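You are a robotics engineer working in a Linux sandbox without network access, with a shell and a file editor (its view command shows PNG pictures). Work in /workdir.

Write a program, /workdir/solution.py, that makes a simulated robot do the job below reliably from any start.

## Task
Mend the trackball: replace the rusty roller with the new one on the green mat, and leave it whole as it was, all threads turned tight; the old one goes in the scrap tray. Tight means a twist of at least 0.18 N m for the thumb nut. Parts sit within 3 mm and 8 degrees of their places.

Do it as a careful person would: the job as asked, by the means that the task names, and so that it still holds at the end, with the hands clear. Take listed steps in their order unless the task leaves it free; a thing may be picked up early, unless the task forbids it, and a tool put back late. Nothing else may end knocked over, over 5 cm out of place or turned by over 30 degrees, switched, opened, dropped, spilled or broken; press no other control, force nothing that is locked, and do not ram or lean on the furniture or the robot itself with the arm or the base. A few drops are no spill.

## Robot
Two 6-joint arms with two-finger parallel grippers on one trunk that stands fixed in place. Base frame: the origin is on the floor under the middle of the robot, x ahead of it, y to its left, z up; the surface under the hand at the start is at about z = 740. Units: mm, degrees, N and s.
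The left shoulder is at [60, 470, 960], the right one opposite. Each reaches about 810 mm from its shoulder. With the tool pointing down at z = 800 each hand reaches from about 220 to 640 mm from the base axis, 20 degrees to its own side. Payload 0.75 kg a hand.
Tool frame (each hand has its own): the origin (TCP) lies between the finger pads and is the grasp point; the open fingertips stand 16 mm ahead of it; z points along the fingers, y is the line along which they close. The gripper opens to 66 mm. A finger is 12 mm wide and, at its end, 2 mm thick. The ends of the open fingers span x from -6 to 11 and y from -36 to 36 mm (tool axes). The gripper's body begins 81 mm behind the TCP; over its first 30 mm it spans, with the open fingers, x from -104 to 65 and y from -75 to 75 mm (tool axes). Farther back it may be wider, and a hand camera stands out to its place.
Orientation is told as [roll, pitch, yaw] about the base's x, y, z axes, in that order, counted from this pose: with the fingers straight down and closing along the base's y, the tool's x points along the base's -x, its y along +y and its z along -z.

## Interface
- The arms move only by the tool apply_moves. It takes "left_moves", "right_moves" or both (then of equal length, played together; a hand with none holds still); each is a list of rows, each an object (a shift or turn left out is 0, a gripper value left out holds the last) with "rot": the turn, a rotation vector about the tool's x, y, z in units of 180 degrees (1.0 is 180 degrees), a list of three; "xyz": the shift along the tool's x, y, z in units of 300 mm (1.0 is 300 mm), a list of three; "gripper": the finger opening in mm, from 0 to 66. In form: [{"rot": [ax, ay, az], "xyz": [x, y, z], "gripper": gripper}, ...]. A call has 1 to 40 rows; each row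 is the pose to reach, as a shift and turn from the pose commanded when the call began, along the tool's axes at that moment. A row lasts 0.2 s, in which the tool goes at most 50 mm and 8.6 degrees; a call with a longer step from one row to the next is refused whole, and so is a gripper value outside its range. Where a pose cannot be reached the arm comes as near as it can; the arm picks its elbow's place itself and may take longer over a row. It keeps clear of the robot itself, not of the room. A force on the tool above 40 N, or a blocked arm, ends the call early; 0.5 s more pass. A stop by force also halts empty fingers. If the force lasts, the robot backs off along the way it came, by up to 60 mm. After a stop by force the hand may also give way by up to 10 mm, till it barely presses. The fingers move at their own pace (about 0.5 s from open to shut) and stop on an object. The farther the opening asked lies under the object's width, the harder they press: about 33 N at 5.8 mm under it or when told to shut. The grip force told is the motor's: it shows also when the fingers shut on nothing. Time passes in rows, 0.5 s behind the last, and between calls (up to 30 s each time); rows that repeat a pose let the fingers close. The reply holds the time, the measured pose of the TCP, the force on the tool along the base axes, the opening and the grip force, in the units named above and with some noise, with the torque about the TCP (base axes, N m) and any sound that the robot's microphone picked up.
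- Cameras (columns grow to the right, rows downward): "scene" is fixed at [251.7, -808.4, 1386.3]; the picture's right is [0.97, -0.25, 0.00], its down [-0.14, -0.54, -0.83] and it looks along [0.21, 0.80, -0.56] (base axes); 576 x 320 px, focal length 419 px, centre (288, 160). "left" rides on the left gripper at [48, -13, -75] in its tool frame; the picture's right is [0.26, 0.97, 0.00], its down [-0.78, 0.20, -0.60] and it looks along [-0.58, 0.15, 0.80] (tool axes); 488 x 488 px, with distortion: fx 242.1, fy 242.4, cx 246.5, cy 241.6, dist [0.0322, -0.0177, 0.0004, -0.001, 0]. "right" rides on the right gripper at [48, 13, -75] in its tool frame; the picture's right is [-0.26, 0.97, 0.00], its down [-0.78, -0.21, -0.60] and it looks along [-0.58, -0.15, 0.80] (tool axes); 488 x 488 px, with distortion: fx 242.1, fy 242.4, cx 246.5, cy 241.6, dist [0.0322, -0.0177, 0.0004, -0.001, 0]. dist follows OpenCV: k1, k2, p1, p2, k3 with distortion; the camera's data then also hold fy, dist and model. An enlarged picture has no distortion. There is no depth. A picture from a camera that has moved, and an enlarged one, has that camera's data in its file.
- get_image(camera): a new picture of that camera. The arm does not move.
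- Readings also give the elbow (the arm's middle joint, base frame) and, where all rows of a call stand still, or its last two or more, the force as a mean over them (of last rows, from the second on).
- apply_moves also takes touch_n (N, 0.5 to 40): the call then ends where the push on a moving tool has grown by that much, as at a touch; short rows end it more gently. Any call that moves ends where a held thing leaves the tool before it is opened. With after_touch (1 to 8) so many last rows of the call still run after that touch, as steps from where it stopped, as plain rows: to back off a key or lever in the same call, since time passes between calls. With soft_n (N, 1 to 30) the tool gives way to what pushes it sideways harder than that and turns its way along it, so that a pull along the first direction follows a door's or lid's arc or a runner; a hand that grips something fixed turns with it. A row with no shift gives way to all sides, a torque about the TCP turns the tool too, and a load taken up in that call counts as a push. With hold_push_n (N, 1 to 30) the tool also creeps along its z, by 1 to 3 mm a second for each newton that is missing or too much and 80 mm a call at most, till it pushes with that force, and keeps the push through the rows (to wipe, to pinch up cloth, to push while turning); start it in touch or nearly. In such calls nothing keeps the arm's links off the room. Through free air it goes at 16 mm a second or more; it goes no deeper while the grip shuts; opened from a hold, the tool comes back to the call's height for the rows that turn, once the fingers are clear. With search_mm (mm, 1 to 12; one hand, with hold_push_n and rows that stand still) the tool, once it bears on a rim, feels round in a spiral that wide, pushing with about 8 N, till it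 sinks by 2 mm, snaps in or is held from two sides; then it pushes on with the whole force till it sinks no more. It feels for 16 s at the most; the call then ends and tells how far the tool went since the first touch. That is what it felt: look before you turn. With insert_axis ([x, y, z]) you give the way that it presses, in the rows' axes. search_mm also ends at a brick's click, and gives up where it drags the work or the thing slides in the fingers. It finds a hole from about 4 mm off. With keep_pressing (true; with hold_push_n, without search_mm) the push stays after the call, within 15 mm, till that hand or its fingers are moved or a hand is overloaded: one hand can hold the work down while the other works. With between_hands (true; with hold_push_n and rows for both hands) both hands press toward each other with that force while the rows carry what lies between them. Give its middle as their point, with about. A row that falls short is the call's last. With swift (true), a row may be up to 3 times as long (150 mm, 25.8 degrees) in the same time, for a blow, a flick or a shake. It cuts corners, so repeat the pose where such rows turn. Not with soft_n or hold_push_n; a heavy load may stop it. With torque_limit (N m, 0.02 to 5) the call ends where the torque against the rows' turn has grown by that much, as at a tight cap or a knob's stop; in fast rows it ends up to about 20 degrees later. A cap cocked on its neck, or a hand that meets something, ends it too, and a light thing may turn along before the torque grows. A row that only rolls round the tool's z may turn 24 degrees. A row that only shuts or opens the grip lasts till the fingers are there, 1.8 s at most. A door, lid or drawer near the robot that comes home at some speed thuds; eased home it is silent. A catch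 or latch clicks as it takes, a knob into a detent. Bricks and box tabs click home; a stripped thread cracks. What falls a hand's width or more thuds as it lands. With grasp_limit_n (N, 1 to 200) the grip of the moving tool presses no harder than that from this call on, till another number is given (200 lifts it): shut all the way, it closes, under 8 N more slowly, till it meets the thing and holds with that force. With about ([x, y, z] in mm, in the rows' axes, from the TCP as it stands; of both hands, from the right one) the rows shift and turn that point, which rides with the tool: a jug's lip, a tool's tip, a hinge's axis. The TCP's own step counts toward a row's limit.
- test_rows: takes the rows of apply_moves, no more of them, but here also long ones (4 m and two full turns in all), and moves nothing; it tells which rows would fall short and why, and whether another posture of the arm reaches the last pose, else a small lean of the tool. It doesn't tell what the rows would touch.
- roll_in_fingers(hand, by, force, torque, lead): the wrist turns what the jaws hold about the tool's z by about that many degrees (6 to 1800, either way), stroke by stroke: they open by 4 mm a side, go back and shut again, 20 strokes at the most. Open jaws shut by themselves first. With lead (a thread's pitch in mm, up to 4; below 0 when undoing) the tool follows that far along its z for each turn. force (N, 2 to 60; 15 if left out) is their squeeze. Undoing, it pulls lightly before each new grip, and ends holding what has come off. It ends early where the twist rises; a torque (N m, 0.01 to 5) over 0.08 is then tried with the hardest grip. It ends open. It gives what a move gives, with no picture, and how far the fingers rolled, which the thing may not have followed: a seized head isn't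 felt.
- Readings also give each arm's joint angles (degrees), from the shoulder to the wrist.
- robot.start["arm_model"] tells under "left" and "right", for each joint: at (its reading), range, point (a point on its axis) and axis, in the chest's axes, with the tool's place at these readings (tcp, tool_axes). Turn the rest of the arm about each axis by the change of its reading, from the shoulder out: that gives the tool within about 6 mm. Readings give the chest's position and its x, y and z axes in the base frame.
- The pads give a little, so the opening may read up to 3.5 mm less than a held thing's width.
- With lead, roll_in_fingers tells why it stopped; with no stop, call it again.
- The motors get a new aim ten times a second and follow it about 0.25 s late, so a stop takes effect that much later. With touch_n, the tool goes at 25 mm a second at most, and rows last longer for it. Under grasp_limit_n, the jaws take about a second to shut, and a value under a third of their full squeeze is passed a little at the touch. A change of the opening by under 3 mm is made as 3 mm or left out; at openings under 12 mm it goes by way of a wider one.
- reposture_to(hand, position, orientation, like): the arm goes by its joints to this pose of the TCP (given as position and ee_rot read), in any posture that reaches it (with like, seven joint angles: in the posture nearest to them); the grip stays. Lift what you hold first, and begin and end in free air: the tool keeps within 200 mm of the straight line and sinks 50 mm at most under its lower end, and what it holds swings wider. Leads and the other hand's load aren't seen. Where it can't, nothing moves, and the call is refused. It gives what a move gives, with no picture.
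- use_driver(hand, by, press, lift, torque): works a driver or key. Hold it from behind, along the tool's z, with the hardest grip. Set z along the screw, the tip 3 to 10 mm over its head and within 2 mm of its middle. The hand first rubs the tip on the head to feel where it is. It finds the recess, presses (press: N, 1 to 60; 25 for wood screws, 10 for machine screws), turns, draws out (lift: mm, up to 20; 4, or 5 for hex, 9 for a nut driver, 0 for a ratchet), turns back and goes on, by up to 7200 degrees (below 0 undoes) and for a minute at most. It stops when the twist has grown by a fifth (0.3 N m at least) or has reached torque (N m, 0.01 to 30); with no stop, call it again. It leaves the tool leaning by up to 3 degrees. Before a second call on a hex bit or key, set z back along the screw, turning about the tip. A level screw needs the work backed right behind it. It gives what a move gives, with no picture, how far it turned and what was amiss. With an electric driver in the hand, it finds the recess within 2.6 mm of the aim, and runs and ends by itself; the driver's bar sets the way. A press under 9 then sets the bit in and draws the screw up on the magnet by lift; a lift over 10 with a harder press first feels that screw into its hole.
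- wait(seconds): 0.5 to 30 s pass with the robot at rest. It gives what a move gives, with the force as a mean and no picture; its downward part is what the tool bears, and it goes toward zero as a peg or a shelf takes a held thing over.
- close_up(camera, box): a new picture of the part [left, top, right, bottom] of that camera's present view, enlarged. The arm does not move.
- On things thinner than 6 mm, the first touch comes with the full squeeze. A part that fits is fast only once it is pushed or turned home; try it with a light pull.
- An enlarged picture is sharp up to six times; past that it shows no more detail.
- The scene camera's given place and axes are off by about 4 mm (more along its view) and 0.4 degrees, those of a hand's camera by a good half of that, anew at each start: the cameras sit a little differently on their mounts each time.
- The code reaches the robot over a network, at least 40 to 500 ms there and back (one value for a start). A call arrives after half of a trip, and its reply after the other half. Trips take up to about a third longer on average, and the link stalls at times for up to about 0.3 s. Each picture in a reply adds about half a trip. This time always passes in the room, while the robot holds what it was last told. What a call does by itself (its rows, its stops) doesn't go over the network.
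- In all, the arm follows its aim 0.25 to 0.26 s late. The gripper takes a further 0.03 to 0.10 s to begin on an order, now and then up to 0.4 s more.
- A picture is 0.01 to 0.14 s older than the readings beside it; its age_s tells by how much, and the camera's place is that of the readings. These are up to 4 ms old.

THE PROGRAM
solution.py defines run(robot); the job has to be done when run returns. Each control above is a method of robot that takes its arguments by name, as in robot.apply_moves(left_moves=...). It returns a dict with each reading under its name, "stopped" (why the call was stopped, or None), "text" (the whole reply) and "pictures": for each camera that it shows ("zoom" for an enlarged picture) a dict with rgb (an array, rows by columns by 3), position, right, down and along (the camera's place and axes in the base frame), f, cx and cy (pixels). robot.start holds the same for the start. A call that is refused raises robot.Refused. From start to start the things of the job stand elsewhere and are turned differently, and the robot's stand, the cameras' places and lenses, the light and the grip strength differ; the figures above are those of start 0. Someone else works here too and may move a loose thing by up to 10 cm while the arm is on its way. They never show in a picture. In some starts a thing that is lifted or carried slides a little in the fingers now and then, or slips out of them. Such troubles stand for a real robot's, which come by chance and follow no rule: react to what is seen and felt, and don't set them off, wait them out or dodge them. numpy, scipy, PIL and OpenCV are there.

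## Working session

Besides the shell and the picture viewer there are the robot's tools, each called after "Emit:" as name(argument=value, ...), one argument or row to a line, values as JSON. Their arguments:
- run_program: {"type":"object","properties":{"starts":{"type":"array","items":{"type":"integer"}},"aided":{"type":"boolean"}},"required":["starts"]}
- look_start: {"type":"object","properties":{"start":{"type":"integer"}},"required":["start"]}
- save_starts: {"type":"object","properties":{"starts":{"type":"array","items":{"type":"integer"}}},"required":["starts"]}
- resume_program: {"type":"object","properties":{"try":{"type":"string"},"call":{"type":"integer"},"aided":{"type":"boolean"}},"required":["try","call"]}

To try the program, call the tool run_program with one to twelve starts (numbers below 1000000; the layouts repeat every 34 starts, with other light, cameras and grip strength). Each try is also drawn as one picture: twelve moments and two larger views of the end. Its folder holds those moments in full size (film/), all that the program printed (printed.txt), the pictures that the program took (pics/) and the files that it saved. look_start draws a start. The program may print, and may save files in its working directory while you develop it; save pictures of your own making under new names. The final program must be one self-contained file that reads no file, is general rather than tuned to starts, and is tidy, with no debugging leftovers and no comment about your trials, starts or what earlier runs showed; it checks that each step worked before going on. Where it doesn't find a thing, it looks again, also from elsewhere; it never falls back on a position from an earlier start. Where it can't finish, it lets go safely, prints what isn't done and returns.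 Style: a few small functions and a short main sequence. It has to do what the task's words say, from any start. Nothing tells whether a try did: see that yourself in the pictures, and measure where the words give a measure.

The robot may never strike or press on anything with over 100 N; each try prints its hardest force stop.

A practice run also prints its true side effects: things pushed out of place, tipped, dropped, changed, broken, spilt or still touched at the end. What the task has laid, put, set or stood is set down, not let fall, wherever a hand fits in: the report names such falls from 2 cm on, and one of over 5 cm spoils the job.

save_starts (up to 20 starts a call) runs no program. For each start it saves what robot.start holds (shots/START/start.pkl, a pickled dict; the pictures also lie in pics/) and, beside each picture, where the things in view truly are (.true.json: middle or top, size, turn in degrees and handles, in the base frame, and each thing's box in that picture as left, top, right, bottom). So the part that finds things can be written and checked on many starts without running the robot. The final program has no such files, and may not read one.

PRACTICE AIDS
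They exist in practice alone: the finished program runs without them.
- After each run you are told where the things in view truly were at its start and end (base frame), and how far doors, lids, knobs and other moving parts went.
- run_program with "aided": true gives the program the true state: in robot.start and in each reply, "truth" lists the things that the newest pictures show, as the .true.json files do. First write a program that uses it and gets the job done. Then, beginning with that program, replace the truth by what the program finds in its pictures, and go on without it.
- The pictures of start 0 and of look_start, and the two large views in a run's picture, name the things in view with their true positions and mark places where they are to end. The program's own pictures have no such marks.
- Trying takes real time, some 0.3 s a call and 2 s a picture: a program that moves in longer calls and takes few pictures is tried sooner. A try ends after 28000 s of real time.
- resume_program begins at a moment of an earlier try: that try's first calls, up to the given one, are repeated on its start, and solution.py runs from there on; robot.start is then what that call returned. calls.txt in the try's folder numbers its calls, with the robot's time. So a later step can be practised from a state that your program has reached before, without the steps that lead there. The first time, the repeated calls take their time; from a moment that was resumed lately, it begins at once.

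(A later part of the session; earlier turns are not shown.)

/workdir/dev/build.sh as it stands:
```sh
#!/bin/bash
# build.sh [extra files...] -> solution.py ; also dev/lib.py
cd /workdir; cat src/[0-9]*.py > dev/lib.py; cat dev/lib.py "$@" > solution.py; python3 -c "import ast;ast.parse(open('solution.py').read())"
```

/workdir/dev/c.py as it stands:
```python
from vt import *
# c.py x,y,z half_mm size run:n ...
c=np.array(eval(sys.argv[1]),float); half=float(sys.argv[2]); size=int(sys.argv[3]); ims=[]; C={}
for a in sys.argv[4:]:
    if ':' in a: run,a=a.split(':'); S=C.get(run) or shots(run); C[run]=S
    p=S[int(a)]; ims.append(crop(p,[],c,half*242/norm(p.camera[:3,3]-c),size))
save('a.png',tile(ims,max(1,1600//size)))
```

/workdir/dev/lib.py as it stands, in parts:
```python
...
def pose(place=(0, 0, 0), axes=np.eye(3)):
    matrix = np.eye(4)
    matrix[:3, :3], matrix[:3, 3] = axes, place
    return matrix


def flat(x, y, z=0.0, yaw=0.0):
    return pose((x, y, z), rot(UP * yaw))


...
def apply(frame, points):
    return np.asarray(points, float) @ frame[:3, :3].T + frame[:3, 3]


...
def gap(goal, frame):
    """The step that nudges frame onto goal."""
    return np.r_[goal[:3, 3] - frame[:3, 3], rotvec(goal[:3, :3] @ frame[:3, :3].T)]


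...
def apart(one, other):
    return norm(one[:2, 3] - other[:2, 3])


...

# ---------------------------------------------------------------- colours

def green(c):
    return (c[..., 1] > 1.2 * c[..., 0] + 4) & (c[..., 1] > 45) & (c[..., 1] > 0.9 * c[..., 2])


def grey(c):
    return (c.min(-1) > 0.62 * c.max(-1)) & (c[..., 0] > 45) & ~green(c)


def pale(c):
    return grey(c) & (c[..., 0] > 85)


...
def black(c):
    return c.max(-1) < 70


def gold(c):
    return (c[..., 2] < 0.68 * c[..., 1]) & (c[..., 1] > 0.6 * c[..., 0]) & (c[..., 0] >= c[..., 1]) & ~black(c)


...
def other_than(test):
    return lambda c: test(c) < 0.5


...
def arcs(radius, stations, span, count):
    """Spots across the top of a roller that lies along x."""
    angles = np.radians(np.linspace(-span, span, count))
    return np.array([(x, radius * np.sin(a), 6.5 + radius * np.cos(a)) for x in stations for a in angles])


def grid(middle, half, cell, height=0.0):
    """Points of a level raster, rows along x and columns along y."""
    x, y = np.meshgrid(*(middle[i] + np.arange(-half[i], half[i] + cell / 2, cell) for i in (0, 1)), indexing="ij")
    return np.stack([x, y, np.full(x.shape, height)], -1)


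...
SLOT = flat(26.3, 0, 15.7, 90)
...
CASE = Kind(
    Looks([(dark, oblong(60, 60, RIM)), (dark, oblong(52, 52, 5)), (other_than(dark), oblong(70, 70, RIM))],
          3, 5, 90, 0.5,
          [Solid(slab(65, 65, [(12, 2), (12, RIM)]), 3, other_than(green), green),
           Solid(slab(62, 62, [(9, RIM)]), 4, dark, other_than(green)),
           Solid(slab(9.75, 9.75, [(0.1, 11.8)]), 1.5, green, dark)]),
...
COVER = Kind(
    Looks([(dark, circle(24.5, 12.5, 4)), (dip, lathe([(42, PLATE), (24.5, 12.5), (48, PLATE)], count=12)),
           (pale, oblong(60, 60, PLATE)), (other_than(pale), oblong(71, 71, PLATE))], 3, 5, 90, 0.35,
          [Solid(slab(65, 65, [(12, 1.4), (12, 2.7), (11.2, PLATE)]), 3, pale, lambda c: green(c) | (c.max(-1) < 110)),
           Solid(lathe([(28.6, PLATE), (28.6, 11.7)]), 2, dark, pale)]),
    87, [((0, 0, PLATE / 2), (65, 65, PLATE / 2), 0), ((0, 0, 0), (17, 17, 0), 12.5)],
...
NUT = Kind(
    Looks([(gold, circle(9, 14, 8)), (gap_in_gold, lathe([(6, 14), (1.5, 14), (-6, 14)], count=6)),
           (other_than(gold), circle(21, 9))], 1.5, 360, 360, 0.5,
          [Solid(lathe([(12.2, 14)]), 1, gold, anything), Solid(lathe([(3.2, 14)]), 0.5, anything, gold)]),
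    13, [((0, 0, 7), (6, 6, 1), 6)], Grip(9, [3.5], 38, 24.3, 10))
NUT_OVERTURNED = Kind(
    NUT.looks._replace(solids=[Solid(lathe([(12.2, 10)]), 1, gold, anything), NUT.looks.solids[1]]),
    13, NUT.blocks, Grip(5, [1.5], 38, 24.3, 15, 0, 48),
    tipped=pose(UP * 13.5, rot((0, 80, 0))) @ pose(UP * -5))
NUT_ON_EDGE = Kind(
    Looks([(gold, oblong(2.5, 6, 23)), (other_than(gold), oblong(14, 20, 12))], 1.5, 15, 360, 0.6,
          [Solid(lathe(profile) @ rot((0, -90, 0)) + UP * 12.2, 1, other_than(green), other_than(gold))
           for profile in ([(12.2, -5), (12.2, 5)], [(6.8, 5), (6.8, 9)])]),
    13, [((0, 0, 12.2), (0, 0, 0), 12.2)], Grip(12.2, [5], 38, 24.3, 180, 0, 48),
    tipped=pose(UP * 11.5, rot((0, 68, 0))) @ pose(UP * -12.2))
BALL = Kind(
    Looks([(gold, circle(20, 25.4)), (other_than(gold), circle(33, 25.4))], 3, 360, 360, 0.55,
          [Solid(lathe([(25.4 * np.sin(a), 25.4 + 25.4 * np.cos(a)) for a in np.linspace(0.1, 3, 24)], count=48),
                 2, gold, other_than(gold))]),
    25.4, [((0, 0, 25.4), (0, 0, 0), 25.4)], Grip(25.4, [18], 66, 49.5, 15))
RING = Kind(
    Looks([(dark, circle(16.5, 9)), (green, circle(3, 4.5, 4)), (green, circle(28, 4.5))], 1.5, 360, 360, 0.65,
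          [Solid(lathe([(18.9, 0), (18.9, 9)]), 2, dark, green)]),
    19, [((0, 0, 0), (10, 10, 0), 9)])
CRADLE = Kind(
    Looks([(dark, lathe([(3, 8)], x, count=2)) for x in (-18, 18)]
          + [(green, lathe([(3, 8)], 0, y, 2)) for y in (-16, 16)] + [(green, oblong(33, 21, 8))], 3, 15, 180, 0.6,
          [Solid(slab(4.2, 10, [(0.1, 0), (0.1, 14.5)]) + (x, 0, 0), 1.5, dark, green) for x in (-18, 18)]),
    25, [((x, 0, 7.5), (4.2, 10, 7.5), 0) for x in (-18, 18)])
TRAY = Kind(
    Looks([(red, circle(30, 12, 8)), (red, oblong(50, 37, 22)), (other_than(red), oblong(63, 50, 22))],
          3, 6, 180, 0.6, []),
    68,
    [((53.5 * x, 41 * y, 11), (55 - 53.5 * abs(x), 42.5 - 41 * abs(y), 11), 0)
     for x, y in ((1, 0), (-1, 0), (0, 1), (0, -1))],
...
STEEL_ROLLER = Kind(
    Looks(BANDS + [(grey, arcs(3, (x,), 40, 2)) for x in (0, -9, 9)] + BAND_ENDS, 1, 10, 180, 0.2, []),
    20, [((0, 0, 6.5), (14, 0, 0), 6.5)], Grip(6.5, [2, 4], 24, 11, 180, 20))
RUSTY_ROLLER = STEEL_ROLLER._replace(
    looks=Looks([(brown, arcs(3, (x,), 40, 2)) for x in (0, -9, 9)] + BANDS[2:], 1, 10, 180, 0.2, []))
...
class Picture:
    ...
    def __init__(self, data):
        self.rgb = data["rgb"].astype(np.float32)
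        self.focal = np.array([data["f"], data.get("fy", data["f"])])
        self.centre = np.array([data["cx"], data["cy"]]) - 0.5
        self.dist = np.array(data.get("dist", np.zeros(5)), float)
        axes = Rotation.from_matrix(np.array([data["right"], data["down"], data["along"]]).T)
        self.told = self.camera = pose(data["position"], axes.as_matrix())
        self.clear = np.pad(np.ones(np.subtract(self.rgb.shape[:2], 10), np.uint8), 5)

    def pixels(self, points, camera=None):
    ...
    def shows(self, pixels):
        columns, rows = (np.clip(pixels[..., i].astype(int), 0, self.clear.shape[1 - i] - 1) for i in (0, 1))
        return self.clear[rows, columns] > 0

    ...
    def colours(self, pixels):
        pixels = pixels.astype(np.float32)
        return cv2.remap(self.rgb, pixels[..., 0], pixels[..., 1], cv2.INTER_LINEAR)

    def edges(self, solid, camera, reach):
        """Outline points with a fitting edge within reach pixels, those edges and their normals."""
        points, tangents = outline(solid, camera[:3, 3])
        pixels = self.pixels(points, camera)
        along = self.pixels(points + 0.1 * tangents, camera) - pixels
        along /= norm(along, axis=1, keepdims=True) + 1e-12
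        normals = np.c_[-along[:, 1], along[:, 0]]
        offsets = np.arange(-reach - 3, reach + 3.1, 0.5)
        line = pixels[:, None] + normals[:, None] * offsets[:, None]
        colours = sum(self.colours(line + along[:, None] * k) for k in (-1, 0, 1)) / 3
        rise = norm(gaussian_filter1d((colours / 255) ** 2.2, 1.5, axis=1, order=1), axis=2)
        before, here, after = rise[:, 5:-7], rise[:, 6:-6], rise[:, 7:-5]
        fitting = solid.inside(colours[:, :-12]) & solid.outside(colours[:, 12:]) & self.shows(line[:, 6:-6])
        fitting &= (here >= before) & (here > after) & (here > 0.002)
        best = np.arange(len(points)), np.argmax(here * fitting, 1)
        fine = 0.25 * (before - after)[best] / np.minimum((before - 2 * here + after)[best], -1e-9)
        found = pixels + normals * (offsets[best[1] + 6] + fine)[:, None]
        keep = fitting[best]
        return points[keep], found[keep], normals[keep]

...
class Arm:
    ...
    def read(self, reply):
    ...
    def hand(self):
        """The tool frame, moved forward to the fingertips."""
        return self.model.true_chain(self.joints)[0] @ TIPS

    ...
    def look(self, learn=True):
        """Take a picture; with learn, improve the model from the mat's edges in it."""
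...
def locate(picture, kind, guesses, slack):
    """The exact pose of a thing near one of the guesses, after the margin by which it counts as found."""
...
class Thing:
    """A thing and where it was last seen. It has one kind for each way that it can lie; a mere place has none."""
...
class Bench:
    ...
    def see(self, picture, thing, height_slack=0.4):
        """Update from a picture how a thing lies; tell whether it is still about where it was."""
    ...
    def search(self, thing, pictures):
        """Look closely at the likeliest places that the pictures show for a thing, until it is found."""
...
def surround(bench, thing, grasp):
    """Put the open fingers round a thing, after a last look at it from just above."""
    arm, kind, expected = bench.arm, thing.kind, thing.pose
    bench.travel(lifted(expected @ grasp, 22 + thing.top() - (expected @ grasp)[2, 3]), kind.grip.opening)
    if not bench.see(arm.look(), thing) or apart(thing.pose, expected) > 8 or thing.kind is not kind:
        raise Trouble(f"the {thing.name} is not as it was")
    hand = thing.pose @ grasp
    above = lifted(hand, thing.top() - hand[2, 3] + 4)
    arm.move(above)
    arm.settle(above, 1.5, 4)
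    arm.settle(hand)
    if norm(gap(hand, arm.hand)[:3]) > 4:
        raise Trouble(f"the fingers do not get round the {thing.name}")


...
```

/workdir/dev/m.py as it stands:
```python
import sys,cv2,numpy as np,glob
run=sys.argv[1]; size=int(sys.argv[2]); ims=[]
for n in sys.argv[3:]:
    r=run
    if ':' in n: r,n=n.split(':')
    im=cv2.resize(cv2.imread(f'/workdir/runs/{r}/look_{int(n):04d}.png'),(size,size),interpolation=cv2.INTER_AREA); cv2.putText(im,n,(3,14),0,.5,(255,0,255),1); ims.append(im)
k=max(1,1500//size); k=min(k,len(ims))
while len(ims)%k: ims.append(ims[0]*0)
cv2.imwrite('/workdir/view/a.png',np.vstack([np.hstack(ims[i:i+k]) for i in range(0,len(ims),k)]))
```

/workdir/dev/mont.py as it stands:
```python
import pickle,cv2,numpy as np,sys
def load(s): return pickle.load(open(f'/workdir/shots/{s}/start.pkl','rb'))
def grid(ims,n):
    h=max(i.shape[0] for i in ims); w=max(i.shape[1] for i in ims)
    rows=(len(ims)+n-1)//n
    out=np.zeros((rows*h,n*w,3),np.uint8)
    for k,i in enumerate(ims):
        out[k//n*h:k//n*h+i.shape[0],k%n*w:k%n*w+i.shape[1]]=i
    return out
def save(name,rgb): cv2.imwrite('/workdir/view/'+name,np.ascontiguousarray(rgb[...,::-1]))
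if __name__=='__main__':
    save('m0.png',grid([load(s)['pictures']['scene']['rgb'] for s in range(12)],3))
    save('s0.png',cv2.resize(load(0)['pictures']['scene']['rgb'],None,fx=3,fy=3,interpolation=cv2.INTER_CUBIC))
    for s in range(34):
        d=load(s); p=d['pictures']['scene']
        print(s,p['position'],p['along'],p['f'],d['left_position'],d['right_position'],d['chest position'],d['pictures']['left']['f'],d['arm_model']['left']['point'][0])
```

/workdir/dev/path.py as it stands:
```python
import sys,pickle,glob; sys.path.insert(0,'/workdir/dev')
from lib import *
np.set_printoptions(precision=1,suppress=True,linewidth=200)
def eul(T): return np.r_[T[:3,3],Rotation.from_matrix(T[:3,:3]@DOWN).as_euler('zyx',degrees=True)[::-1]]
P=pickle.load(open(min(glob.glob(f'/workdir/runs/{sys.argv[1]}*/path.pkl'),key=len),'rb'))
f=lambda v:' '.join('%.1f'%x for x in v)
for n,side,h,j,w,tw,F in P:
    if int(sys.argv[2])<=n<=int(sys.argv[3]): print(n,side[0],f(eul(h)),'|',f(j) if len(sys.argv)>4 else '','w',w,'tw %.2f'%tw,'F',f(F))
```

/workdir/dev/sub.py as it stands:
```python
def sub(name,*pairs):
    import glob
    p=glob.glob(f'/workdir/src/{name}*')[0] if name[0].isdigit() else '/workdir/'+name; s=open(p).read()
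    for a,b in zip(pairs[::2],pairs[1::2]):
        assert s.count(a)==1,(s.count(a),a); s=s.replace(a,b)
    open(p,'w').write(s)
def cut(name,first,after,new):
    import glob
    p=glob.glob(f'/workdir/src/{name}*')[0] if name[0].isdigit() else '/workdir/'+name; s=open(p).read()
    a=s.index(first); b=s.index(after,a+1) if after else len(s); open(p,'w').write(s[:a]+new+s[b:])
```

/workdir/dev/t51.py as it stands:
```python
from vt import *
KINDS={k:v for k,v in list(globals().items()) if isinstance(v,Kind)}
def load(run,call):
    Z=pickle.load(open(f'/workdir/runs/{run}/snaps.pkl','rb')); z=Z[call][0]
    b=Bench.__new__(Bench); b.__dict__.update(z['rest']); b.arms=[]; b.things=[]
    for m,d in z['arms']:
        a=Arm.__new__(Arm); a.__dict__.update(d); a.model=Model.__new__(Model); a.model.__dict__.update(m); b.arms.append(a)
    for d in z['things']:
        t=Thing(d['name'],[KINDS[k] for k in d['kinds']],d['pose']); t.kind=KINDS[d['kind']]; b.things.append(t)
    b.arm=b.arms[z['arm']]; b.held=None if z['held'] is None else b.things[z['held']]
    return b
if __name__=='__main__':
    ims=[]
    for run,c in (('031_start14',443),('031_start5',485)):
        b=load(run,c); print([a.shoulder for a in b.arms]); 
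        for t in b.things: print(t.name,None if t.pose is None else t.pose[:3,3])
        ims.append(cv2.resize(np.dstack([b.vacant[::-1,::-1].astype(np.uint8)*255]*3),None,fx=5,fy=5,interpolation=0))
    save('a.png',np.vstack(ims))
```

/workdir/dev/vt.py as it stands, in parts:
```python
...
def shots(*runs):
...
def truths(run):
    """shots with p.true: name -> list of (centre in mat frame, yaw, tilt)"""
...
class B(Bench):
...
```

View /workdir/view/a.png

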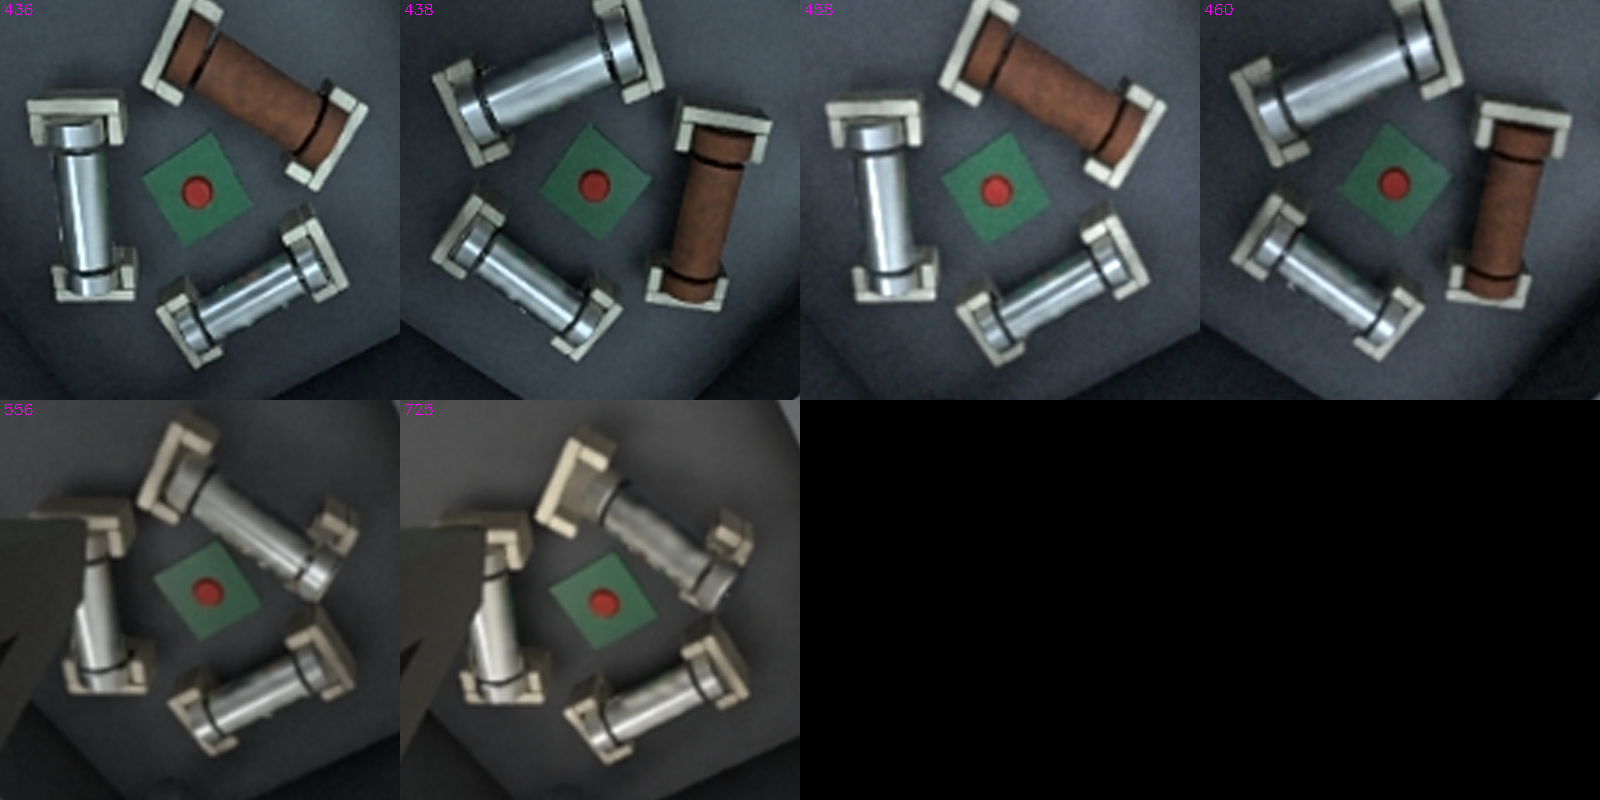

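```bash
cd /workdir/dev; ls ../shots | wc -l; cat > t57.py <<'E'
from vt import *
import re
f=lambda c:'%3.0f %.2f %.2f'%(c[1],c[0]/c[1],c[2]/c[1])
pts=grid((0,0),(125,280),10)
for d in sorted(glob.glob('/workdir/runs/03[12]_*')):
    run=d.split('/')[-1]; t=open(d+'/notes.txt').read(); S=shots(run)
    m=re.search(r'see (\d+) case  \[(.*?)\]',t); p=S[int(m[1])]; c=flat(*map(float,m[2].split()))
    rust=np.median(p.colours(p.pixels(apply(c@flat(0,0,0,120)@SLOT,arcs(3,(0,-9,9,-5,5),40,2))[None]))[0],0)
    L=[q for q in S.values() if q.side=='left'][:9]; M=[];T=[]
    for q in L:
        u=q.pixels(pts); c=q.colours(u); M.append(np.median(c[q.shows(u)&green(c)],0)); T.append(np.median(q.rgb[pale(q.rgb)],0))
    q=L[0]; g=np.median(q.rgb[green(q.rgb)],0)
    print(run[4:].ljust(8),'mat0',f(M[0]),'| green0',f(g),'| mat',f(np.mean(M[1:],0)),'| pale0',f(T[0]),'| rust',f(rust),'| /mat',f(100*rust/M[0]),'| /pale',f(100*rust/T[0]))
E
python3 t57.py; python3 m.py 032_start20 370 1 032_start27:1 032_start21:1 032_start28:1
```

```text
34
start11  mat0 132 0.74 0.79 | green0 130 0.75 0.79 | mat 133 0.74 0.79 | pale0 194 1.10 0.87 | rust  70 1.67 0.67 | /mat  53 2.25 0.85 | /pale  36 1.52 0.77
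start12  mat0 116 0.65 0.89 | green0 115 0.65 0.90 | mat 121 0.65 0.89 | pale0 187 0.95 0.98 | rust  59 1.49 0.77 | /mat  51 2.28 0.86 | /pale  32 1.56 0.78
start14  mat0 139 0.70 0.85 | green0 127 0.71 0.85 | mat 133 0.70 0.84 | pale0 187 1.04 0.94 | rust  63 1.60 0.72 | /mat  45 2.27 0.85 | /pale  34 1.54 0.77
start15  mat0 146 0.68 0.87 | green0 139 0.68 0.88 | mat 134 0.67 0.87 | pale0 215 1.01 0.93 | rust  81 1.52 0.77 | /mat  55 2.24 0.88 | /pale  37 1.50 0.82
start16  mat0 125 0.71 0.85 | green0 122 0.70 0.85 | mat 120 0.70 0.85 | pale0 185 1.04 0.95 | rust  64 1.62 0.73 | /mat  51 2.29 0.85 | /pale  35 1.56 0.77
start17  mat0 127 0.72 0.82 | green0 119 0.72 0.82 | mat 121 0.72 0.82 | pale0 177 1.07 0.90 | rust  72 1.64 0.71 | /mat  57 2.28 0.87 | /pale  41 1.53 0.78
start26  mat0 146 0.72 0.84 | green0 132 0.72 0.83 | mat 138 0.71 0.83 | pale0 195 1.05 0.92 | rust  76 1.61 0.72 | /mat  52 2.24 0.86 | /pale  39 1.54 0.78
start29  mat0 124 0.68 0.84 | green0 122 0.68 0.84 | mat 124 0.68 0.84 | pale0 181 1.01 0.94 | rust  70 1.54 0.72 | /mat  57 2.26 0.86 | /pale  39 1.53 0.77
start30  mat0 140 0.73 0.80 | green0 140 0.74 0.80 | mat 131 0.73 0.80 | pale0 198 1.11 0.82 | rust  72 1.65 0.67 | /mat  52 2.27 0.84 | /pale  36 1.50 0.81
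start5   mat0 123 0.72 0.82 | green0 117 0.72 0.83 | mat 142 0.72 0.82 | pale0 176 1.05 0.93 | rust  79 1.61 0.71 | /mat  64 2.24 0.86 | /pale  45 1.54 0.77
start7   mat0 145 0.72 0.84 | green0 134 0.72 0.84 | mat 139 0.71 0.83 | pale0 197 1.03 0.90 | rust  78 1.61 0.72 | /mat  54 2.24 0.87 | /pale  39 1.57 0.80
start8   mat0 147 0.71 0.86 | green0 141 0.71 0.87 | mat 139 0.70 0.86 | pale0 209 1.07 0.90 | rust  77 1.58 0.75 | /mat  52 2.24 0.87 | /pale  37 1.48 0.83
start12  mat0 117 0.65 0.89 | green0 115 0.65 0.90 | mat 121 0.65 0.89 | pale0 187 0.95 0.98 | rust  57 1.53 0.76 | /mat  49 2.36 0.86 | /pale  30 1.61 0.77
start14  mat0 139 0.70 0.85 | green0 127 0.71 0.85 | mat 133 0.70 0.84 | pale0 187 1.04 0.94 | rust  64 1.60 0.73 | /mat  46 2.28 0.86 | /pale  34 1.54 0.77
start18  mat0 137 0.69 0.86 | green0 135 0.69 0.86 | mat 127 0.68 0.86 | pale0 202 1.01 0.96 | rust  70 1.54 0.74 | /mat  51 2.23 0.86 | /pale  34 1.51 0.77
start19  mat0 145 0.69 0.87 | green0 143 0.69 0.87 | mat 135 0.68 0.87 | pale0 216 1.02 0.96 | rust  76 1.51 0.74 | /mat  52 2.21 0.85 | /pale  35 1.48 0.77
start20  mat0 122 0.61 0.91 | green0 119 0.61 0.92 | mat 130 0.61 0.91 | pale0 175 0.92 1.02 | rust  71 1.38 0.78 | /mat  58 2.27 0.86 | /pale  41 1.50 0.77
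start21  mat0 147 0.74 0.80 | green0 146 0.74 0.80 | mat 125 0.74 0.80 | pale0 214 1.11 0.89 | rust  62 1.69 0.69 | /mat  42 2.30 0.86 | /pale  29 1.53 0.77
start22  mat0 122 0.72 0.81 | green0 120 0.73 0.82 | mat 125 0.72 0.82 | pale0 184 1.08 0.92 | rust  65 1.65 0.69 | /mat  53 2.28 0.85 | /pale  35 1.53 0.76
start24  mat0 136 0.69 0.83 | green0 129 0.69 0.82 | mat 130 0.69 0.82 | pale0 182 1.02 0.91 | rust  69 1.58 0.71 | /mat  51 2.27 0.86 | /pale  38 1.54 0.79
start25  mat0 130 0.65 0.91 | green0 129 0.65 0.91 | mat 134 0.65 0.91 | pale0 184 0.98 1.00 | rust  68 1.50 0.80 | /mat  52 2.31 0.88 | /pale  37 1.53 0.80
start26  mat0 146 0.72 0.84 | green0 132 0.72 0.83 | mat 138 0.71 0.83 | pale0 195 1.05 0.92 | rust  81 1.62 0.73 | /mat  55 2.26 0.87 | /pale  41 1.55 0.79
start27  mat0 139 0.65 0.92 | green0 136 0.64 0.93 | mat 142 0.64 0.92 | pale0 203 0.95 1.01 | rust  70 1.45 0.81 | /mat  50 2.24 0.88 | /pale  34 1.52 0.80
start28  mat0 165 0.74 0.80 | green0 161 0.73 0.80 | mat 136 0.72 0.79 | pale0 236 1.07 0.89 | rust  68 1.65 0.69 | /mat  41 2.24 0.87 | /pale  29 1.54 0.78
```

View /workdir/view/a.png

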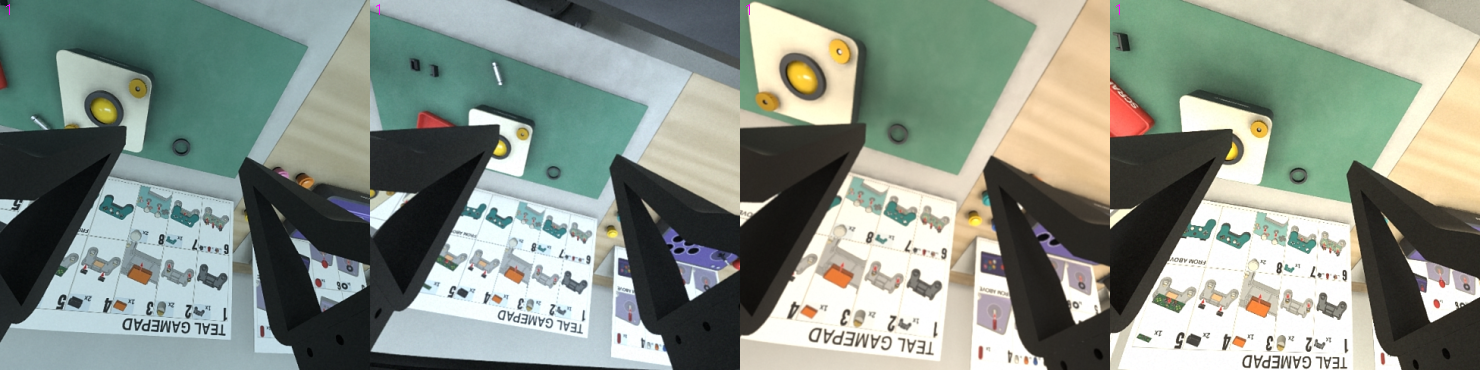

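```bash
cd /workdir; PYTHONPATH=dev python3 - <<'E'
from sub import *
sub('10','''def grey(c):''','''def balanced(rgb):
    """A picture freed of its colour cast, if it shows enough of the mat to tell it."""
    mat = rgb[green(rgb)]
    return rgb * MAT_HUE / np.median(mat / mat[:, 1:2], 0) if len(mat) > 15000 else rgb


def grey(c):''','''# ---------------------------------------------------------------- colours

''','''# ---------------------------------------------------------------- colours

MAT_HUE = np.float32([0.7, 1, 0.84])


''') if 'def grey' in open('src/10_geom.py').read() else sub('20','''def grey(c):''','''def balanced(rgb):
    """A picture freed of its colour cast, if it shows enough of the mat to tell it."""
    mat = rgb[green(rgb)]
    return rgb * MAT_HUE / np.median(mat / mat[:, 1:2], 0) if len(mat) > 15000 else rgb


def grey(c):''','''# ---------------------------------------------------------------- colours

''','''# ---------------------------------------------------------------- colours

MAT_HUE = np.float32([0.7, 1, 0.84])


''')
sub('30','self.rgb = data["rgb"].astype(np.float32)','self.rgb = balanced(data["rgb"].astype(np.float32))')
E
dev/build.sh dev/devtools.py; awk '/TROUBLE 871/{f=1} f' runs/032_start19/notes.txt | grep -v 'see .* cover' | cut -c1-150 | head -70
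```

```text
TROUBLE 871 the left arm was stopped: stopped in row 7 (left hand): the held thing left the tool; the commanded pose is now the measured one
free_hand 871 l
screw_on 880 thumb nut cover l
  meas 884 thumb nut none true [  4.  -82.    7.5] -26.0 180
  meas 886 thumb nut none true [  4.  -82.    7.5] -26.0 180
  meas 888 thumb nut none true [  4.  -82.    7.5] -26.0 180
stand_upright 888 thumb nut l
  see 890 thumb nut NUT_ON_EDGE [ 35.2 -52.6  50.5   2.7] true [  4.  -82.    7.5] -26.0 180
  -> left cost 54.5 save 39.7 [  1.8   0.    9.5  -0.  -33.    0. ]
surround 892 thumb nut l
  see 894 thumb nut NUT_ON_EDGE [ 36.  -52.2  50.3   7. ] true [  4.  -82.    7.5] -26.0 180
take 901 thumb nut l
TROUBLE 902 the fingers did not close on the thumb nut
free_hand 902 l
screw_on 909 thumb nut cover l
   jump 913 [-0.6  0.4 -2.8]
  meas 913 thumb nut none true [  4.  -82.    7.5] -26.0 180
  meas 915 thumb nut none true [  4.  -82.    7.5] -26.0 180
  meas 917 thumb nut none true [  4.  -82.    7.5] -26.0 180
stand_upright 917 thumb nut l
  see 919 thumb nut NUT_ON_EDGE [ 35.7 -52.1  50.3   3.7] true [  4.  -82.    7.5] -26.0 180
  -> left cost 54.9 save 39.7 [  1.8   0.    9.5  -0.  -33.    0. ]
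surround 921 thumb nut l
  see 923 thumb nut NUT_ON_EDGE [  36.   -51.6   50.1 -175.1] true [  4.  -82.    7.5] -26.0 180
  settle 924 +20 (1.5, 4) [ -2.1  -0.5  -6.8 -11.5 -12.9   3. ]
  settle 944 +20 () [ -4.6   3.6  -1.6 -11.2 -13.4   3.7]
TROUBLE 964 the fingers do not get round the thumb nut
free_hand 964 l
screw_on 972 thumb nut cover l
  meas 976 thumb nut none true [  4.  -82.    7.5] -26.0 180
  meas 979 thumb nut none true [  4.  -82.    7.5] -26.0 180
  meas 981 thumb nut none true [  4.  -82.    7.5] -26.0 180
stand_upright 981 thumb nut l
   jump 984 [ 0.2 -0.2  1.5]
  see 984 thumb nut NUT_ON_EDGE [ 36.7 -51.7  49.9   7.9] true [  4.  -82.    7.5] -26.0 180
  -> left cost 56.4 save 39.5 [  1.8   0.    9.5  -0.  -33.    0. ]
surround 986 thumb nut l
  see 988 thumb nut NUT_ON_EDGE [ 36.4 -51.3  50.    7.4] true [  4.  -82.    7.5] -26.0 180
take 1003 thumb nut l
TROUBLE 1004 the fingers did not close on the thumb nut
free_hand 1004 l
screw_on 1012 thumb nut cover l
  meas 1016 thumb nut none true [  4.  -82.    7.5] -26.0 180
  meas 1018 thumb nut none true [  4.  -82.    7.5] -26.0 180
  meas 1021 thumb nut none true [  4.  -82.    7.5] -26.0 180
stand_upright 1021 thumb nut l
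  see 1024 thumb nut NUT_ON_EDGE [  36.   -50.5   49.9 -176.9] true [  4.  -82.    7.5] -26.0 180
  -> left cost 256.5 save 240.4 [-0.4  0.   5.1 -0.   3.   0. ]
surround 1026 thumb nut l
  see 1028 thumb nut NUT_ON_EDGE NOT FOUND true [  4.  -82.    7.5] -26.0 180
TROUBLE 1028 the thumb nut is not as it was
free_hand 1028 l
  settle 1029 +12 (2, 4) [ 1.4  1.2 -5.2 -0.7 -0.6 -0. ]
screw_on 1042 thumb nut cover l
  meas 1046 thumb nut none true [  4.  -82.    7.5] -26.0 180
   jump 1048 [ 0.8 -0.6  2.4]
  meas 1048 thumb nut none true [  4.  -82.    7.5] -26.0 180
  meas 1050 thumb nut none true [  4.  -82.    7.5] -26.0 180
stand_upright 1050 thumb nut l
  see 1053 thumb nut NUT NOT FOUND true [  4.  -82.    7.5] -26.0 180
  see 1055 thumb nut NUT_ON_EDGE [ 36.1 -51.7  49.8 178.5] true [  4.  -82.    7.5] -26.0 180
  -> left cost 257.2 save 240.8 [-0.4  0.   5.1 -0.   3.   0. ]
surround 1057 thumb nut l
  see 1059 thumb nut NUT_ON_EDGE [ 35.7 -51.6  49.8 177.8] true [  4.  -82.    7.5] -26.0 180
  settle 1060 +20 (1.5, 4) [ -3.1   3.4 -12.6  -0.4  -0.4  -0. ]
  settle 1080 +20 () [-3.3  4.  -1.1 -0.4 -0.3  0. ]
TROUBLE 1100 the fingers do not get round the thumb nut
free_hand 1100 l
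screw_on 1109 thumb nut cover l
  meas 1114 thumb nut none true [  4.  -82.    7.5] -26.0 180
```

```bash
cd /workdir/dev; python3 c.py 25,-55,40 70 520 032_start19:890 894 1053; python3 path.py 032_start19 866 880;  python3 path.py 032_start19 922 966 | awk 'NR%4==1'
```

```text
866 l -102.4 -114.4 4.3 -8.3 -3.9 -63.5 |  w 24.2 tw -0.05 F -0.4 2.1 0.7
867 l -101.8 -116.7 11.9 -8.8 -4.4 -63.5 |  w 24.2 tw -0.04 F 1.8 -5.6 -1.3
868 l -101.8 -116.1 17.3 -8.8 -4.4 -63.5 |  w 24.2 tw -0.07 F 6.6 -13.4 -2.7
869 l -102.3 -114.8 22.6 -8.5 -4.2 -63.6 |  w 24.2 tw 0.03 F 0.0 -1.1 -2.4
870 l -104.1 -111.8 75.5 -8.1 -4.0 -63.7 |  w 24.2 tw 0.01 F 3.3 -3.1 -3.1
871 l 35.6 -53.2 76.5 -6.5 -5.2 -51.5 |  w 0.0 tw -0.03 F -11.2 12.6 -2.0
872 l 35.6 -53.1 76.6 -6.5 -5.2 -51.5 |  w 0.0 tw -0.01 F 0.6 -1.1 -1.3
873 l 35.3 -52.8 76.6 -6.4 -5.1 -51.5 |  w 38.1 tw -0.04 F -3.0 2.6 -1.3
874 l 34.5 -52.2 76.9 -6.3 -4.9 -51.5 |  w 38.1 tw 0.02 F 1.4 -2.7 -1.8
875 l 35.5 -52.2 81.4 -6.4 -5.3 -51.5 |  w 38.1 tw -0.03 F -10.1 11.7 -2.7
876 l 36.1 -53.1 85.9 -6.5 -5.3 -51.5 |  w 38.1 tw -0.03 F -10.6 12.4 -3.1
877 l 35.6 -52.8 86.4 -6.5 -5.2 -51.5 |  w 38.1 tw -0.03 F 14.6 -15.6 -0.2
878 l 33.5 -50.9 88.2 -6.4 -5.0 -51.4 |  w 38.1 tw -0.05 F 13.9 -17.3 0.0
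879 l 34.8 -53.2 92.0 -6.9 -5.3 -51.5 |  w 38.1 tw -0.01 F 4.5 -4.0 -1.2
880 l 32.9 -51.6 114.2 -6.7 -5.0 -51.5 |  w 38.1 tw -0.03 F -5.0 4.9 -5.1
922 l 37.9 -51.8 98.3 2.3 -32.7 4.2 |  w 38.1 tw 0.04 F 3.1 -6.1 1.2
927 l 31.3 -49.5 69.8 -15.6 19.4 -173.3 |  w 38.1 tw -0.03 F -14.0 12.1 -2.2
931 l 35.3 -52.4 78.4 -15.5 18.8 -173.6 |  w 38.1 tw -0.02 F -10.0 8.9 2.7
935 l 29.3 -47.9 59.0 -14.5 20.5 -172.5 |  w 37.5 tw 0.00 F 18.1 -13.5 2.1
939 l 31.4 -48.3 58.3 -14.7 20.1 -172.8 |  w 38.1 tw 0.00 F 17.4 -13.8 1.0
943 l 31.6 -49.3 69.5 -14.6 20.0 -172.9 |  w 38.1 tw -0.03 F -11.9 10.8 1.9
947 l 32.5 -49.0 59.5 -14.9 19.8 -172.9 |  w 38.1 tw 0.01 F -14.6 12.2 0.5
951 l 32.1 -50.2 61.3 -14.9 19.9 -173.2 |  w 38.1 tw 0.00 F -13.3 12.4 2.2
955 l 30.1 -48.8 57.9 -15.0 19.9 -172.6 |  w 37.5 tw 0.02 F 11.1 -9.6 7.2
959 l 29.6 -48.2 57.9 -15.0 19.5 -173.0 |  w 37.2 tw -0.06 F 2.7 -3.4 5.7
963 l 29.5 -47.8 58.0 -15.2 19.2 -172.9 |  w 36.9 tw -0.07 F 22.2 -20.5 7.4
```

View /workdir/view/a.png

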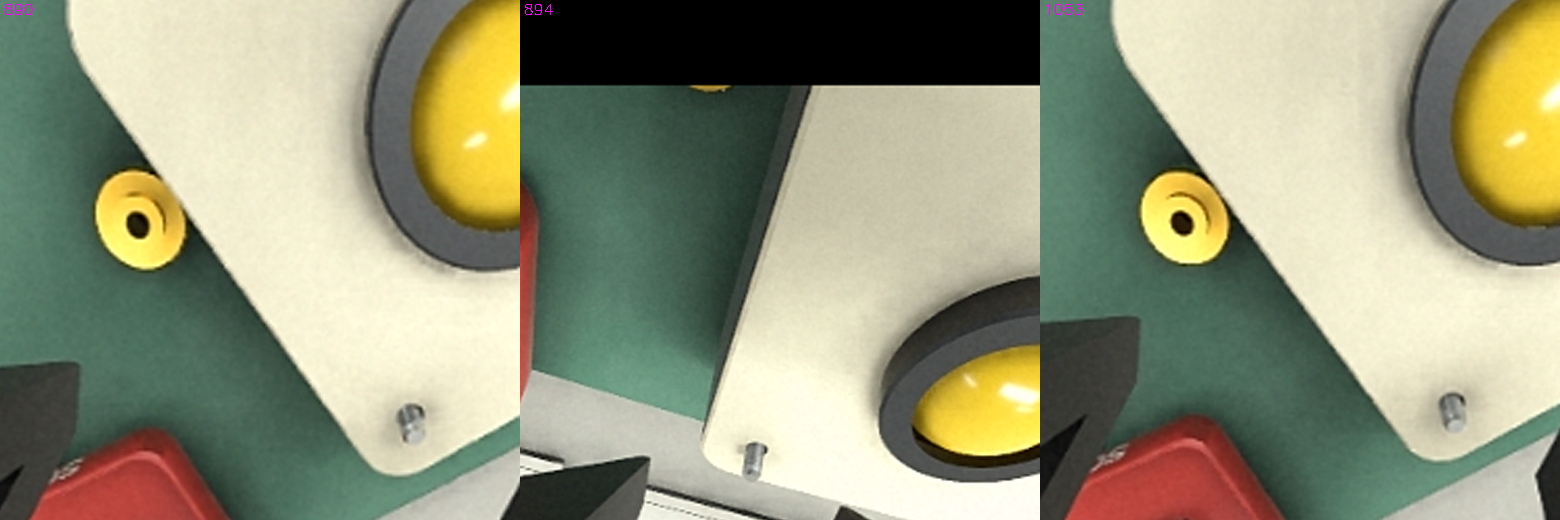

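```bash
cd /workdir; cp dev/lib.py /tmp/lib_old.py; cd dev; cat > t58.py <<'E'
# phantoms
from vt import *
import re,collections
rng=np.random.default_rng(int(sys.argv[1])); C=collections.Counter()
for run in sys.argv[2:]:
    S=truths(run); P=[p for p in S.values() if p.n>60]
    for p in [P[i] for i in rng.choice(len(P),40)]:
        for name,kinds,key in (('nut',[NUT,NUT_OVERTURNED,NUT_ON_EDGE],'thumb nut'),('ball',[BALL],'yellow ball'),('new',[STEEL_ROLLER],'roller'),('rusty',[RUSTY_ROLLER],'rusty roller')):
            xy=p.hand[:2,3]+rng.uniform(-50,50,2); z=rng.choice([0,8,50.5]) if p.hand[2,3]>70 else 0
            if any(norm(e[0][:2]-xy)<45 for e in p.true.get(key,[])): continue
            t=Thing(name,kinds,flat(*xy,z,rng.uniform(0,180))); C[name]+=1
            if B().see(p,t): C[name+' phantom']+=1; print(run,p.n,name,[i for i,k in enumerate(kinds) if k is t.kind],t.pose[:3,3].round())
print(C)
E
python3 t58.py 0 032_start19 032_start20 > /tmp/o1 &
sleep 5; cd ..; PYTHONPATH=dev python3 - <<'E'
from sub import *
sub('30','''        rise = norm(gaussian_filter1d((colours / 255) ** 2.2, 1.5, axis=1, order=1), axis=2)
''','''        light = (colours / 255) ** 2.2
        rise = norm(gaussian_filter1d(light, 1.5, axis=1, order=1), axis=2)
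        grain = np.maximum(0.012 * norm(light[:, 6:-6], axis=2), 0.002)
''','(here > 0.002)','(here > grain)')
sub('70','''    if not bench.see(arm.look(), thing) or apart(thing.pose, expected) > 8 or thing.kind is not kind:
''','''    found = bench.see(arm.look(), thing) and thing.kind is kind
    if not found or apart(thing.pose, expected) > 8 or norm(gap(thing.pose, expected)[3:]) > 30:
''')
E
dev/build.sh dev/devtools.py; cd dev; python3 t58.py 0 032_start19 032_start20 >/tmp/o2; wait; cat /tmp/o1 /tmp/o2
```

```text
032_start19 1028 nut [2] [-13. -31.   8.]
032_start19 1114 nut [0] [28. 10.  0.]
032_start19 848 nut [2] [ 32. -42.   8.]
032_start19 655 nut [2] [ -3. 149.   0.]
032_start19 917 nut [2] [ 76. -16.   8.]
032_start19 886 nut [2] [125. -79.  50.]
032_start19 71 nut [1] [ 2. 40. -0.]
032_start19 655 nut [2] [ 11. 178.  -0.]
032_start19 496 nut [2] [ 135. -137.    8.]
032_start20 233 nut [2] [ 31. -82.  -0.]
032_start20 139 nut [2] [-20. -20.   8.]
032_start20 190 nut [1] [100. -64.   0.]
032_start20 440 nut [2] [ 51. -14.   8.]
032_start20 426 nut [2] [11.  9.  8.]
032_start20 404 nut [2] [38.  2. 51.]
Counter({'rusty': 73, 'ball': 63, 'new': 63, 'nut': 46, 'nut phantom': 15})
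032_start20 440 nut [2] [ 51. -14.   8.]
032_start20 426 nut [2] [11.  9.  8.]
032_start20 404 nut [2] [38.  2. 51.]
Counter({'rusty': 73, 'ball': 63, 'new': 63, 'nut': 46, 'nut phantom': 3})
```

```bash
cd /workdir/dev; grep -c 'NUT_ON_EDGE \[' ../runs/0[23]*/notes.txt | grep -v ':0'; cat > t59.py <<'E'
from vt import *
import re
warm=lambda c:(c[...,2]<0.68*c[...,1])&~green(c)
for d in sorted(glob.glob('/workdir/runs/02[4-9]_*')+glob.glob('/workdir/runs/03*')):
    run=d.split('/')[-1]
    if run=='032_start19': continue
    try: t=open(d+'/notes.txt').read()
    except: continue
    F=re.findall(r'see (\d+) thumb nut NUT_ON_EDGE \[(.*?)\]',t)
    if not F: continue
    S=shots(run)
    for n,v in F:
        p=S[int(n)]; at=flat(*map(float,v.split())); o=[]
        for test in (other_than(green),warm,gold):
            k=NUT_ON_EDGE._replace(looks=NUT_ON_EDGE.looks._replace(solids=[s._replace(inside=test) for s in NUT_ON_EDGE.looks.solids]))
            r=[locate(p,k,[at@flat(0,0,0,a)],(5,5,.4,.1,.1,4)) for a in (0,180)]; o+=['%.2f/%.2f d%.1f'%(r[0][0],r[1][0],apart(r[0][1],at))]
        print(run,n,*o,'others',*['%.2f'%locate(p,k,[at],(5,5,.4,.1,.1,4))[0] for k in (NUT,NUT_OVERTURNED)],sep='  ')
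E
python3 t59.py
```

```text
../runs/029_start30/notes.txt:1
../runs/030_start30/notes.txt:5
../runs/031_start11/notes.txt:1
../runs/032_start19/notes.txt:11
029_start30  696  0.16/0.04 d0.1  0.16/0.04 d0.2  -0.02/-0.13 d0.3  others  -0.05  0.01
030_start30  658  0.16/0.04 d0.0  0.16/0.03 d0.0  -0.04/-0.12 d0.2  others  -0.03  -0.00
030_start30  663  0.25/0.09 d0.3  0.25/0.09 d0.3  -0.12/-0.09 d0.1  others  -0.09  -0.15
030_start30  740  0.25/0.12 d0.1  0.25/0.12 d0.1  0.07/-0.02 d0.2  others  -0.07  -0.07
030_start30  752  0.06/-0.03 d0.1  0.06/-0.04 d0.2  0.03/-0.06 d0.3  others  -0.02  -0.04
030_start30  757  0.10/0.08 d0.4  0.10/0.08 d0.4  -0.12/-0.14 d0.3  others  -0.23  -0.24
031_start11  174  -0.07/-0.12 d0.6  -0.27/-0.20 d0.9  -0.29/-0.21 d0.8  others  -0.33  -0.31
```

```bash
cd /workdir; grep -A8 'see 174' runs/031_start11/notes.txt | cut -c1-140;  PYTHONPATH=dev python3 - <<'E'
from sub import *
f='10' if 'def grey' in open('src/10_geom.py').read() else '20'
cut(f,'def gold','def red','''def yellowish(c):
    return (c[..., 2] < 0.68 * c[..., 1]) & (c[..., 1] > 0.6 * c[..., 0]) & ~green(c)


def gold(c):
    return yellowish(c) & (c[..., 0] >= c[..., 1]) & ~black(c)


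''')
sub('25','1, other_than(green), other_than(gold))','1, yellowish, other_than(gold))')
E
dev/build.sh dev/devtools.py; cd dev; cat > t60.py <<'E'
# replay of see calls
from vt import *
import re,collections,lib
from t51 import load
M=collections.defaultdict(list); last=[]
_l=lib.locate
def spy(*a): r=_l(*a); last.append(r[0]); return r
lib.locate=spy
for run in sys.argv[1:]:
    S=shots(run); t=open(f'/workdir/runs/{run}/notes.txt').read()
    for n,name,k,v in re.findall(r'see (\d+) ([a-z ]+?) +([A-Z_]*) ?\[(.*?)\]',t):
        v=[float(x) for x in v.split()]
        if len(v)!=4: continue
        kind={'cover':COVER,'case':CASE,'ball':BALL,'thumb nut':NUT,'ball ring':RING,'scrap tray':TRAY,'new roller':STEEL_ROLLER,'rusty roller':RUSTY_ROLLER,'cradle':CRADLE}[name]
        th=Thing(name,[NUT,NUT_OVERTURNED,NUT_ON_EDGE] if k else [kind],flat(*v)); last.clear(); ok=B().see(S[int(n)],th)
        M[name].append(max(last))
        if not ok or apart(th.pose,flat(*v))>(3 if kind is TRAY else 1): print(run,n,name,k,v,ok,th.pose[:3,3],'%.2f'%max(last))
for k,v in M.items(): print(k,len(v),np.percentile(v,[0,5,50]))
E
python3 t60.py 032_start{19,20,27,21} > /tmp/o1 & python3 t60.py 032_start{26,28,12} >/tmp/o2;  python3 t58.py 1 032_start{20,21,28,26} >>/tmp/o2; wait; cat /tmp/o1 /tmp/o2
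```

```text
  see 174 thumb nut NUT_ON_EDGE [-101.    42.3    0.    -9.8] true [-105.    47.     7.5] -7.0 0
  see 176 thumb nut NUT_ON_EDGE NOT FOUND true [-105.    47.     7.5] -7.0 0
  see 180 thumb nut NUT [-104.6   47.1   -0.5   -9.7] true [-105.    47.     7.5] -7.0 0
take_off 180 thumb nut cover r
  see 183 cover  [30.6 -1.1 47.2  0.4] true [31.  -1.  52.5] -90.0 0
  see 185 cover  [30.7 -0.9 46.9  0.3] true [31.  -1.  52.5] -90.0 0
  meas 185 thumb nut [ 79.  -48.4  50.9   0.3] true [ 79.  -49.   57.5] -90.0 0
  -> right cost 12.0 save 0.0 [ 0.4  0.3  4.4  3.9 -4.6 40.2]
surround 185 thumb nut r
032_start19 66 cradle  [-68.4, -169.8, -0.1, 86.6] True [ -69.74 -169.69    0.06] 0.29
032_start19 890 thumb nut NUT_ON_EDGE [35.2, -52.6, 50.5, 2.7] False [ 35.2 -52.6  50.5] -0.34
032_start19 894 thumb nut NUT_ON_EDGE [36.0, -52.2, 50.3, 7.0] False [ 36.  -52.2  50.3] -0.34
032_start19 919 thumb nut NUT_ON_EDGE [35.7, -52.1, 50.3, 3.7] False [ 35.7 -52.1  50.3] -0.34
032_start19 923 thumb nut NUT_ON_EDGE [36.0, -51.6, 50.1, -175.1] False [ 36.  -51.6  50.1] -0.34
032_start19 984 thumb nut NUT_ON_EDGE [36.7, -51.7, 49.9, 7.9] False [ 36.7 -51.7  49.9] -0.34
032_start19 988 thumb nut NUT_ON_EDGE [36.4, -51.3, 50.0, 7.4] False [ 36.4 -51.3  50. ] -0.34
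032_start19 1024 thumb nut NUT_ON_EDGE [36.0, -50.5, 49.9, -176.9] False [ 36.  -50.5  49.9] -0.34
032_start19 1055 thumb nut NUT_ON_EDGE [36.1, -51.7, 49.8, 178.5] False [ 36.1 -51.7  49.8] -0.34
032_start19 1059 thumb nut NUT_ON_EDGE [35.7, -51.6, 49.8, 177.8] False [ 35.7 -51.6  49.8] -0.21
032_start19 1122 thumb nut NUT_ON_EDGE [35.6, -51.2, 49.7, 173.1] False [ 35.6 -51.2  49.7] -0.34
032_start19 1126 thumb nut NUT_ON_EDGE [35.7, -50.8, 49.7, 173.3] False [ 35.7 -50.8  49.7] -0.21
032_start21 470 scrap tray  [21.6, -212.9, 0.0, -52.0] True [  18.47 -215.89    0.  ] 0.39
cover 116 [0.32 0.44 0.59]
scrap tray 16 [0.1  0.11 0.39]
new roller 9 [0.51 0.54 0.71]
ball ring 8 [0.31 0.32 0.41]
cradle 4 [0.24 0.24 0.27]
thumb nut 241 [-0.34  0.27  0.47]
ball 18 [0.42 0.43 0.47]
case 67 [0.24 0.3  0.58]
rusty roller 6 [0.58 0.59 0.69]
032_start28 509 scrap tray  [29.5, -191.8, 0.0, 46.0] True [  29.6  -195.62    0.  ] 0.37
032_start12 66 cradle  [-72.4, -168.1, -0.1, 79.3] True [ -69.61 -169.66    0.01] 0.25
032_start12 439 rusty roller  [20.8, 23.3, 15.8, -150.1] True [21.7  22.14 15.8 ] 0.60
032_start12 488 scrap tray  [58.1, -158.3, 0.0, 68.0] True [  62.54 -158.76    0.  ] 0.11
cover 124 [0.25 0.31 0.49]
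scrap tray 25 [0.1  0.1  0.39]
new roller 11 [0.45 0.49 0.59]
ball ring 6 [0.35 0.36 0.43]
cradle 3 [0.25 0.26 0.28]
thumb nut 272 [0.11 0.37 0.48]
ball 18 [0.42 0.42 0.54]
case 39 [0.1  0.2  0.48]
rusty roller 10 [0.09 0.26 0.57]
032_start20 432 new [0] [-19.  12.   0.]
032_start20 432 new [0] [-19.  12.   0.]
032_start20 412 new [0] [23. 46.  8.]
032_start20 424 new [0] [ 0. 36. 50.]
Counter({'rusty': 149, 'ball': 130, 'new': 111, 'nut': 95, 'new phantom': 4})
```

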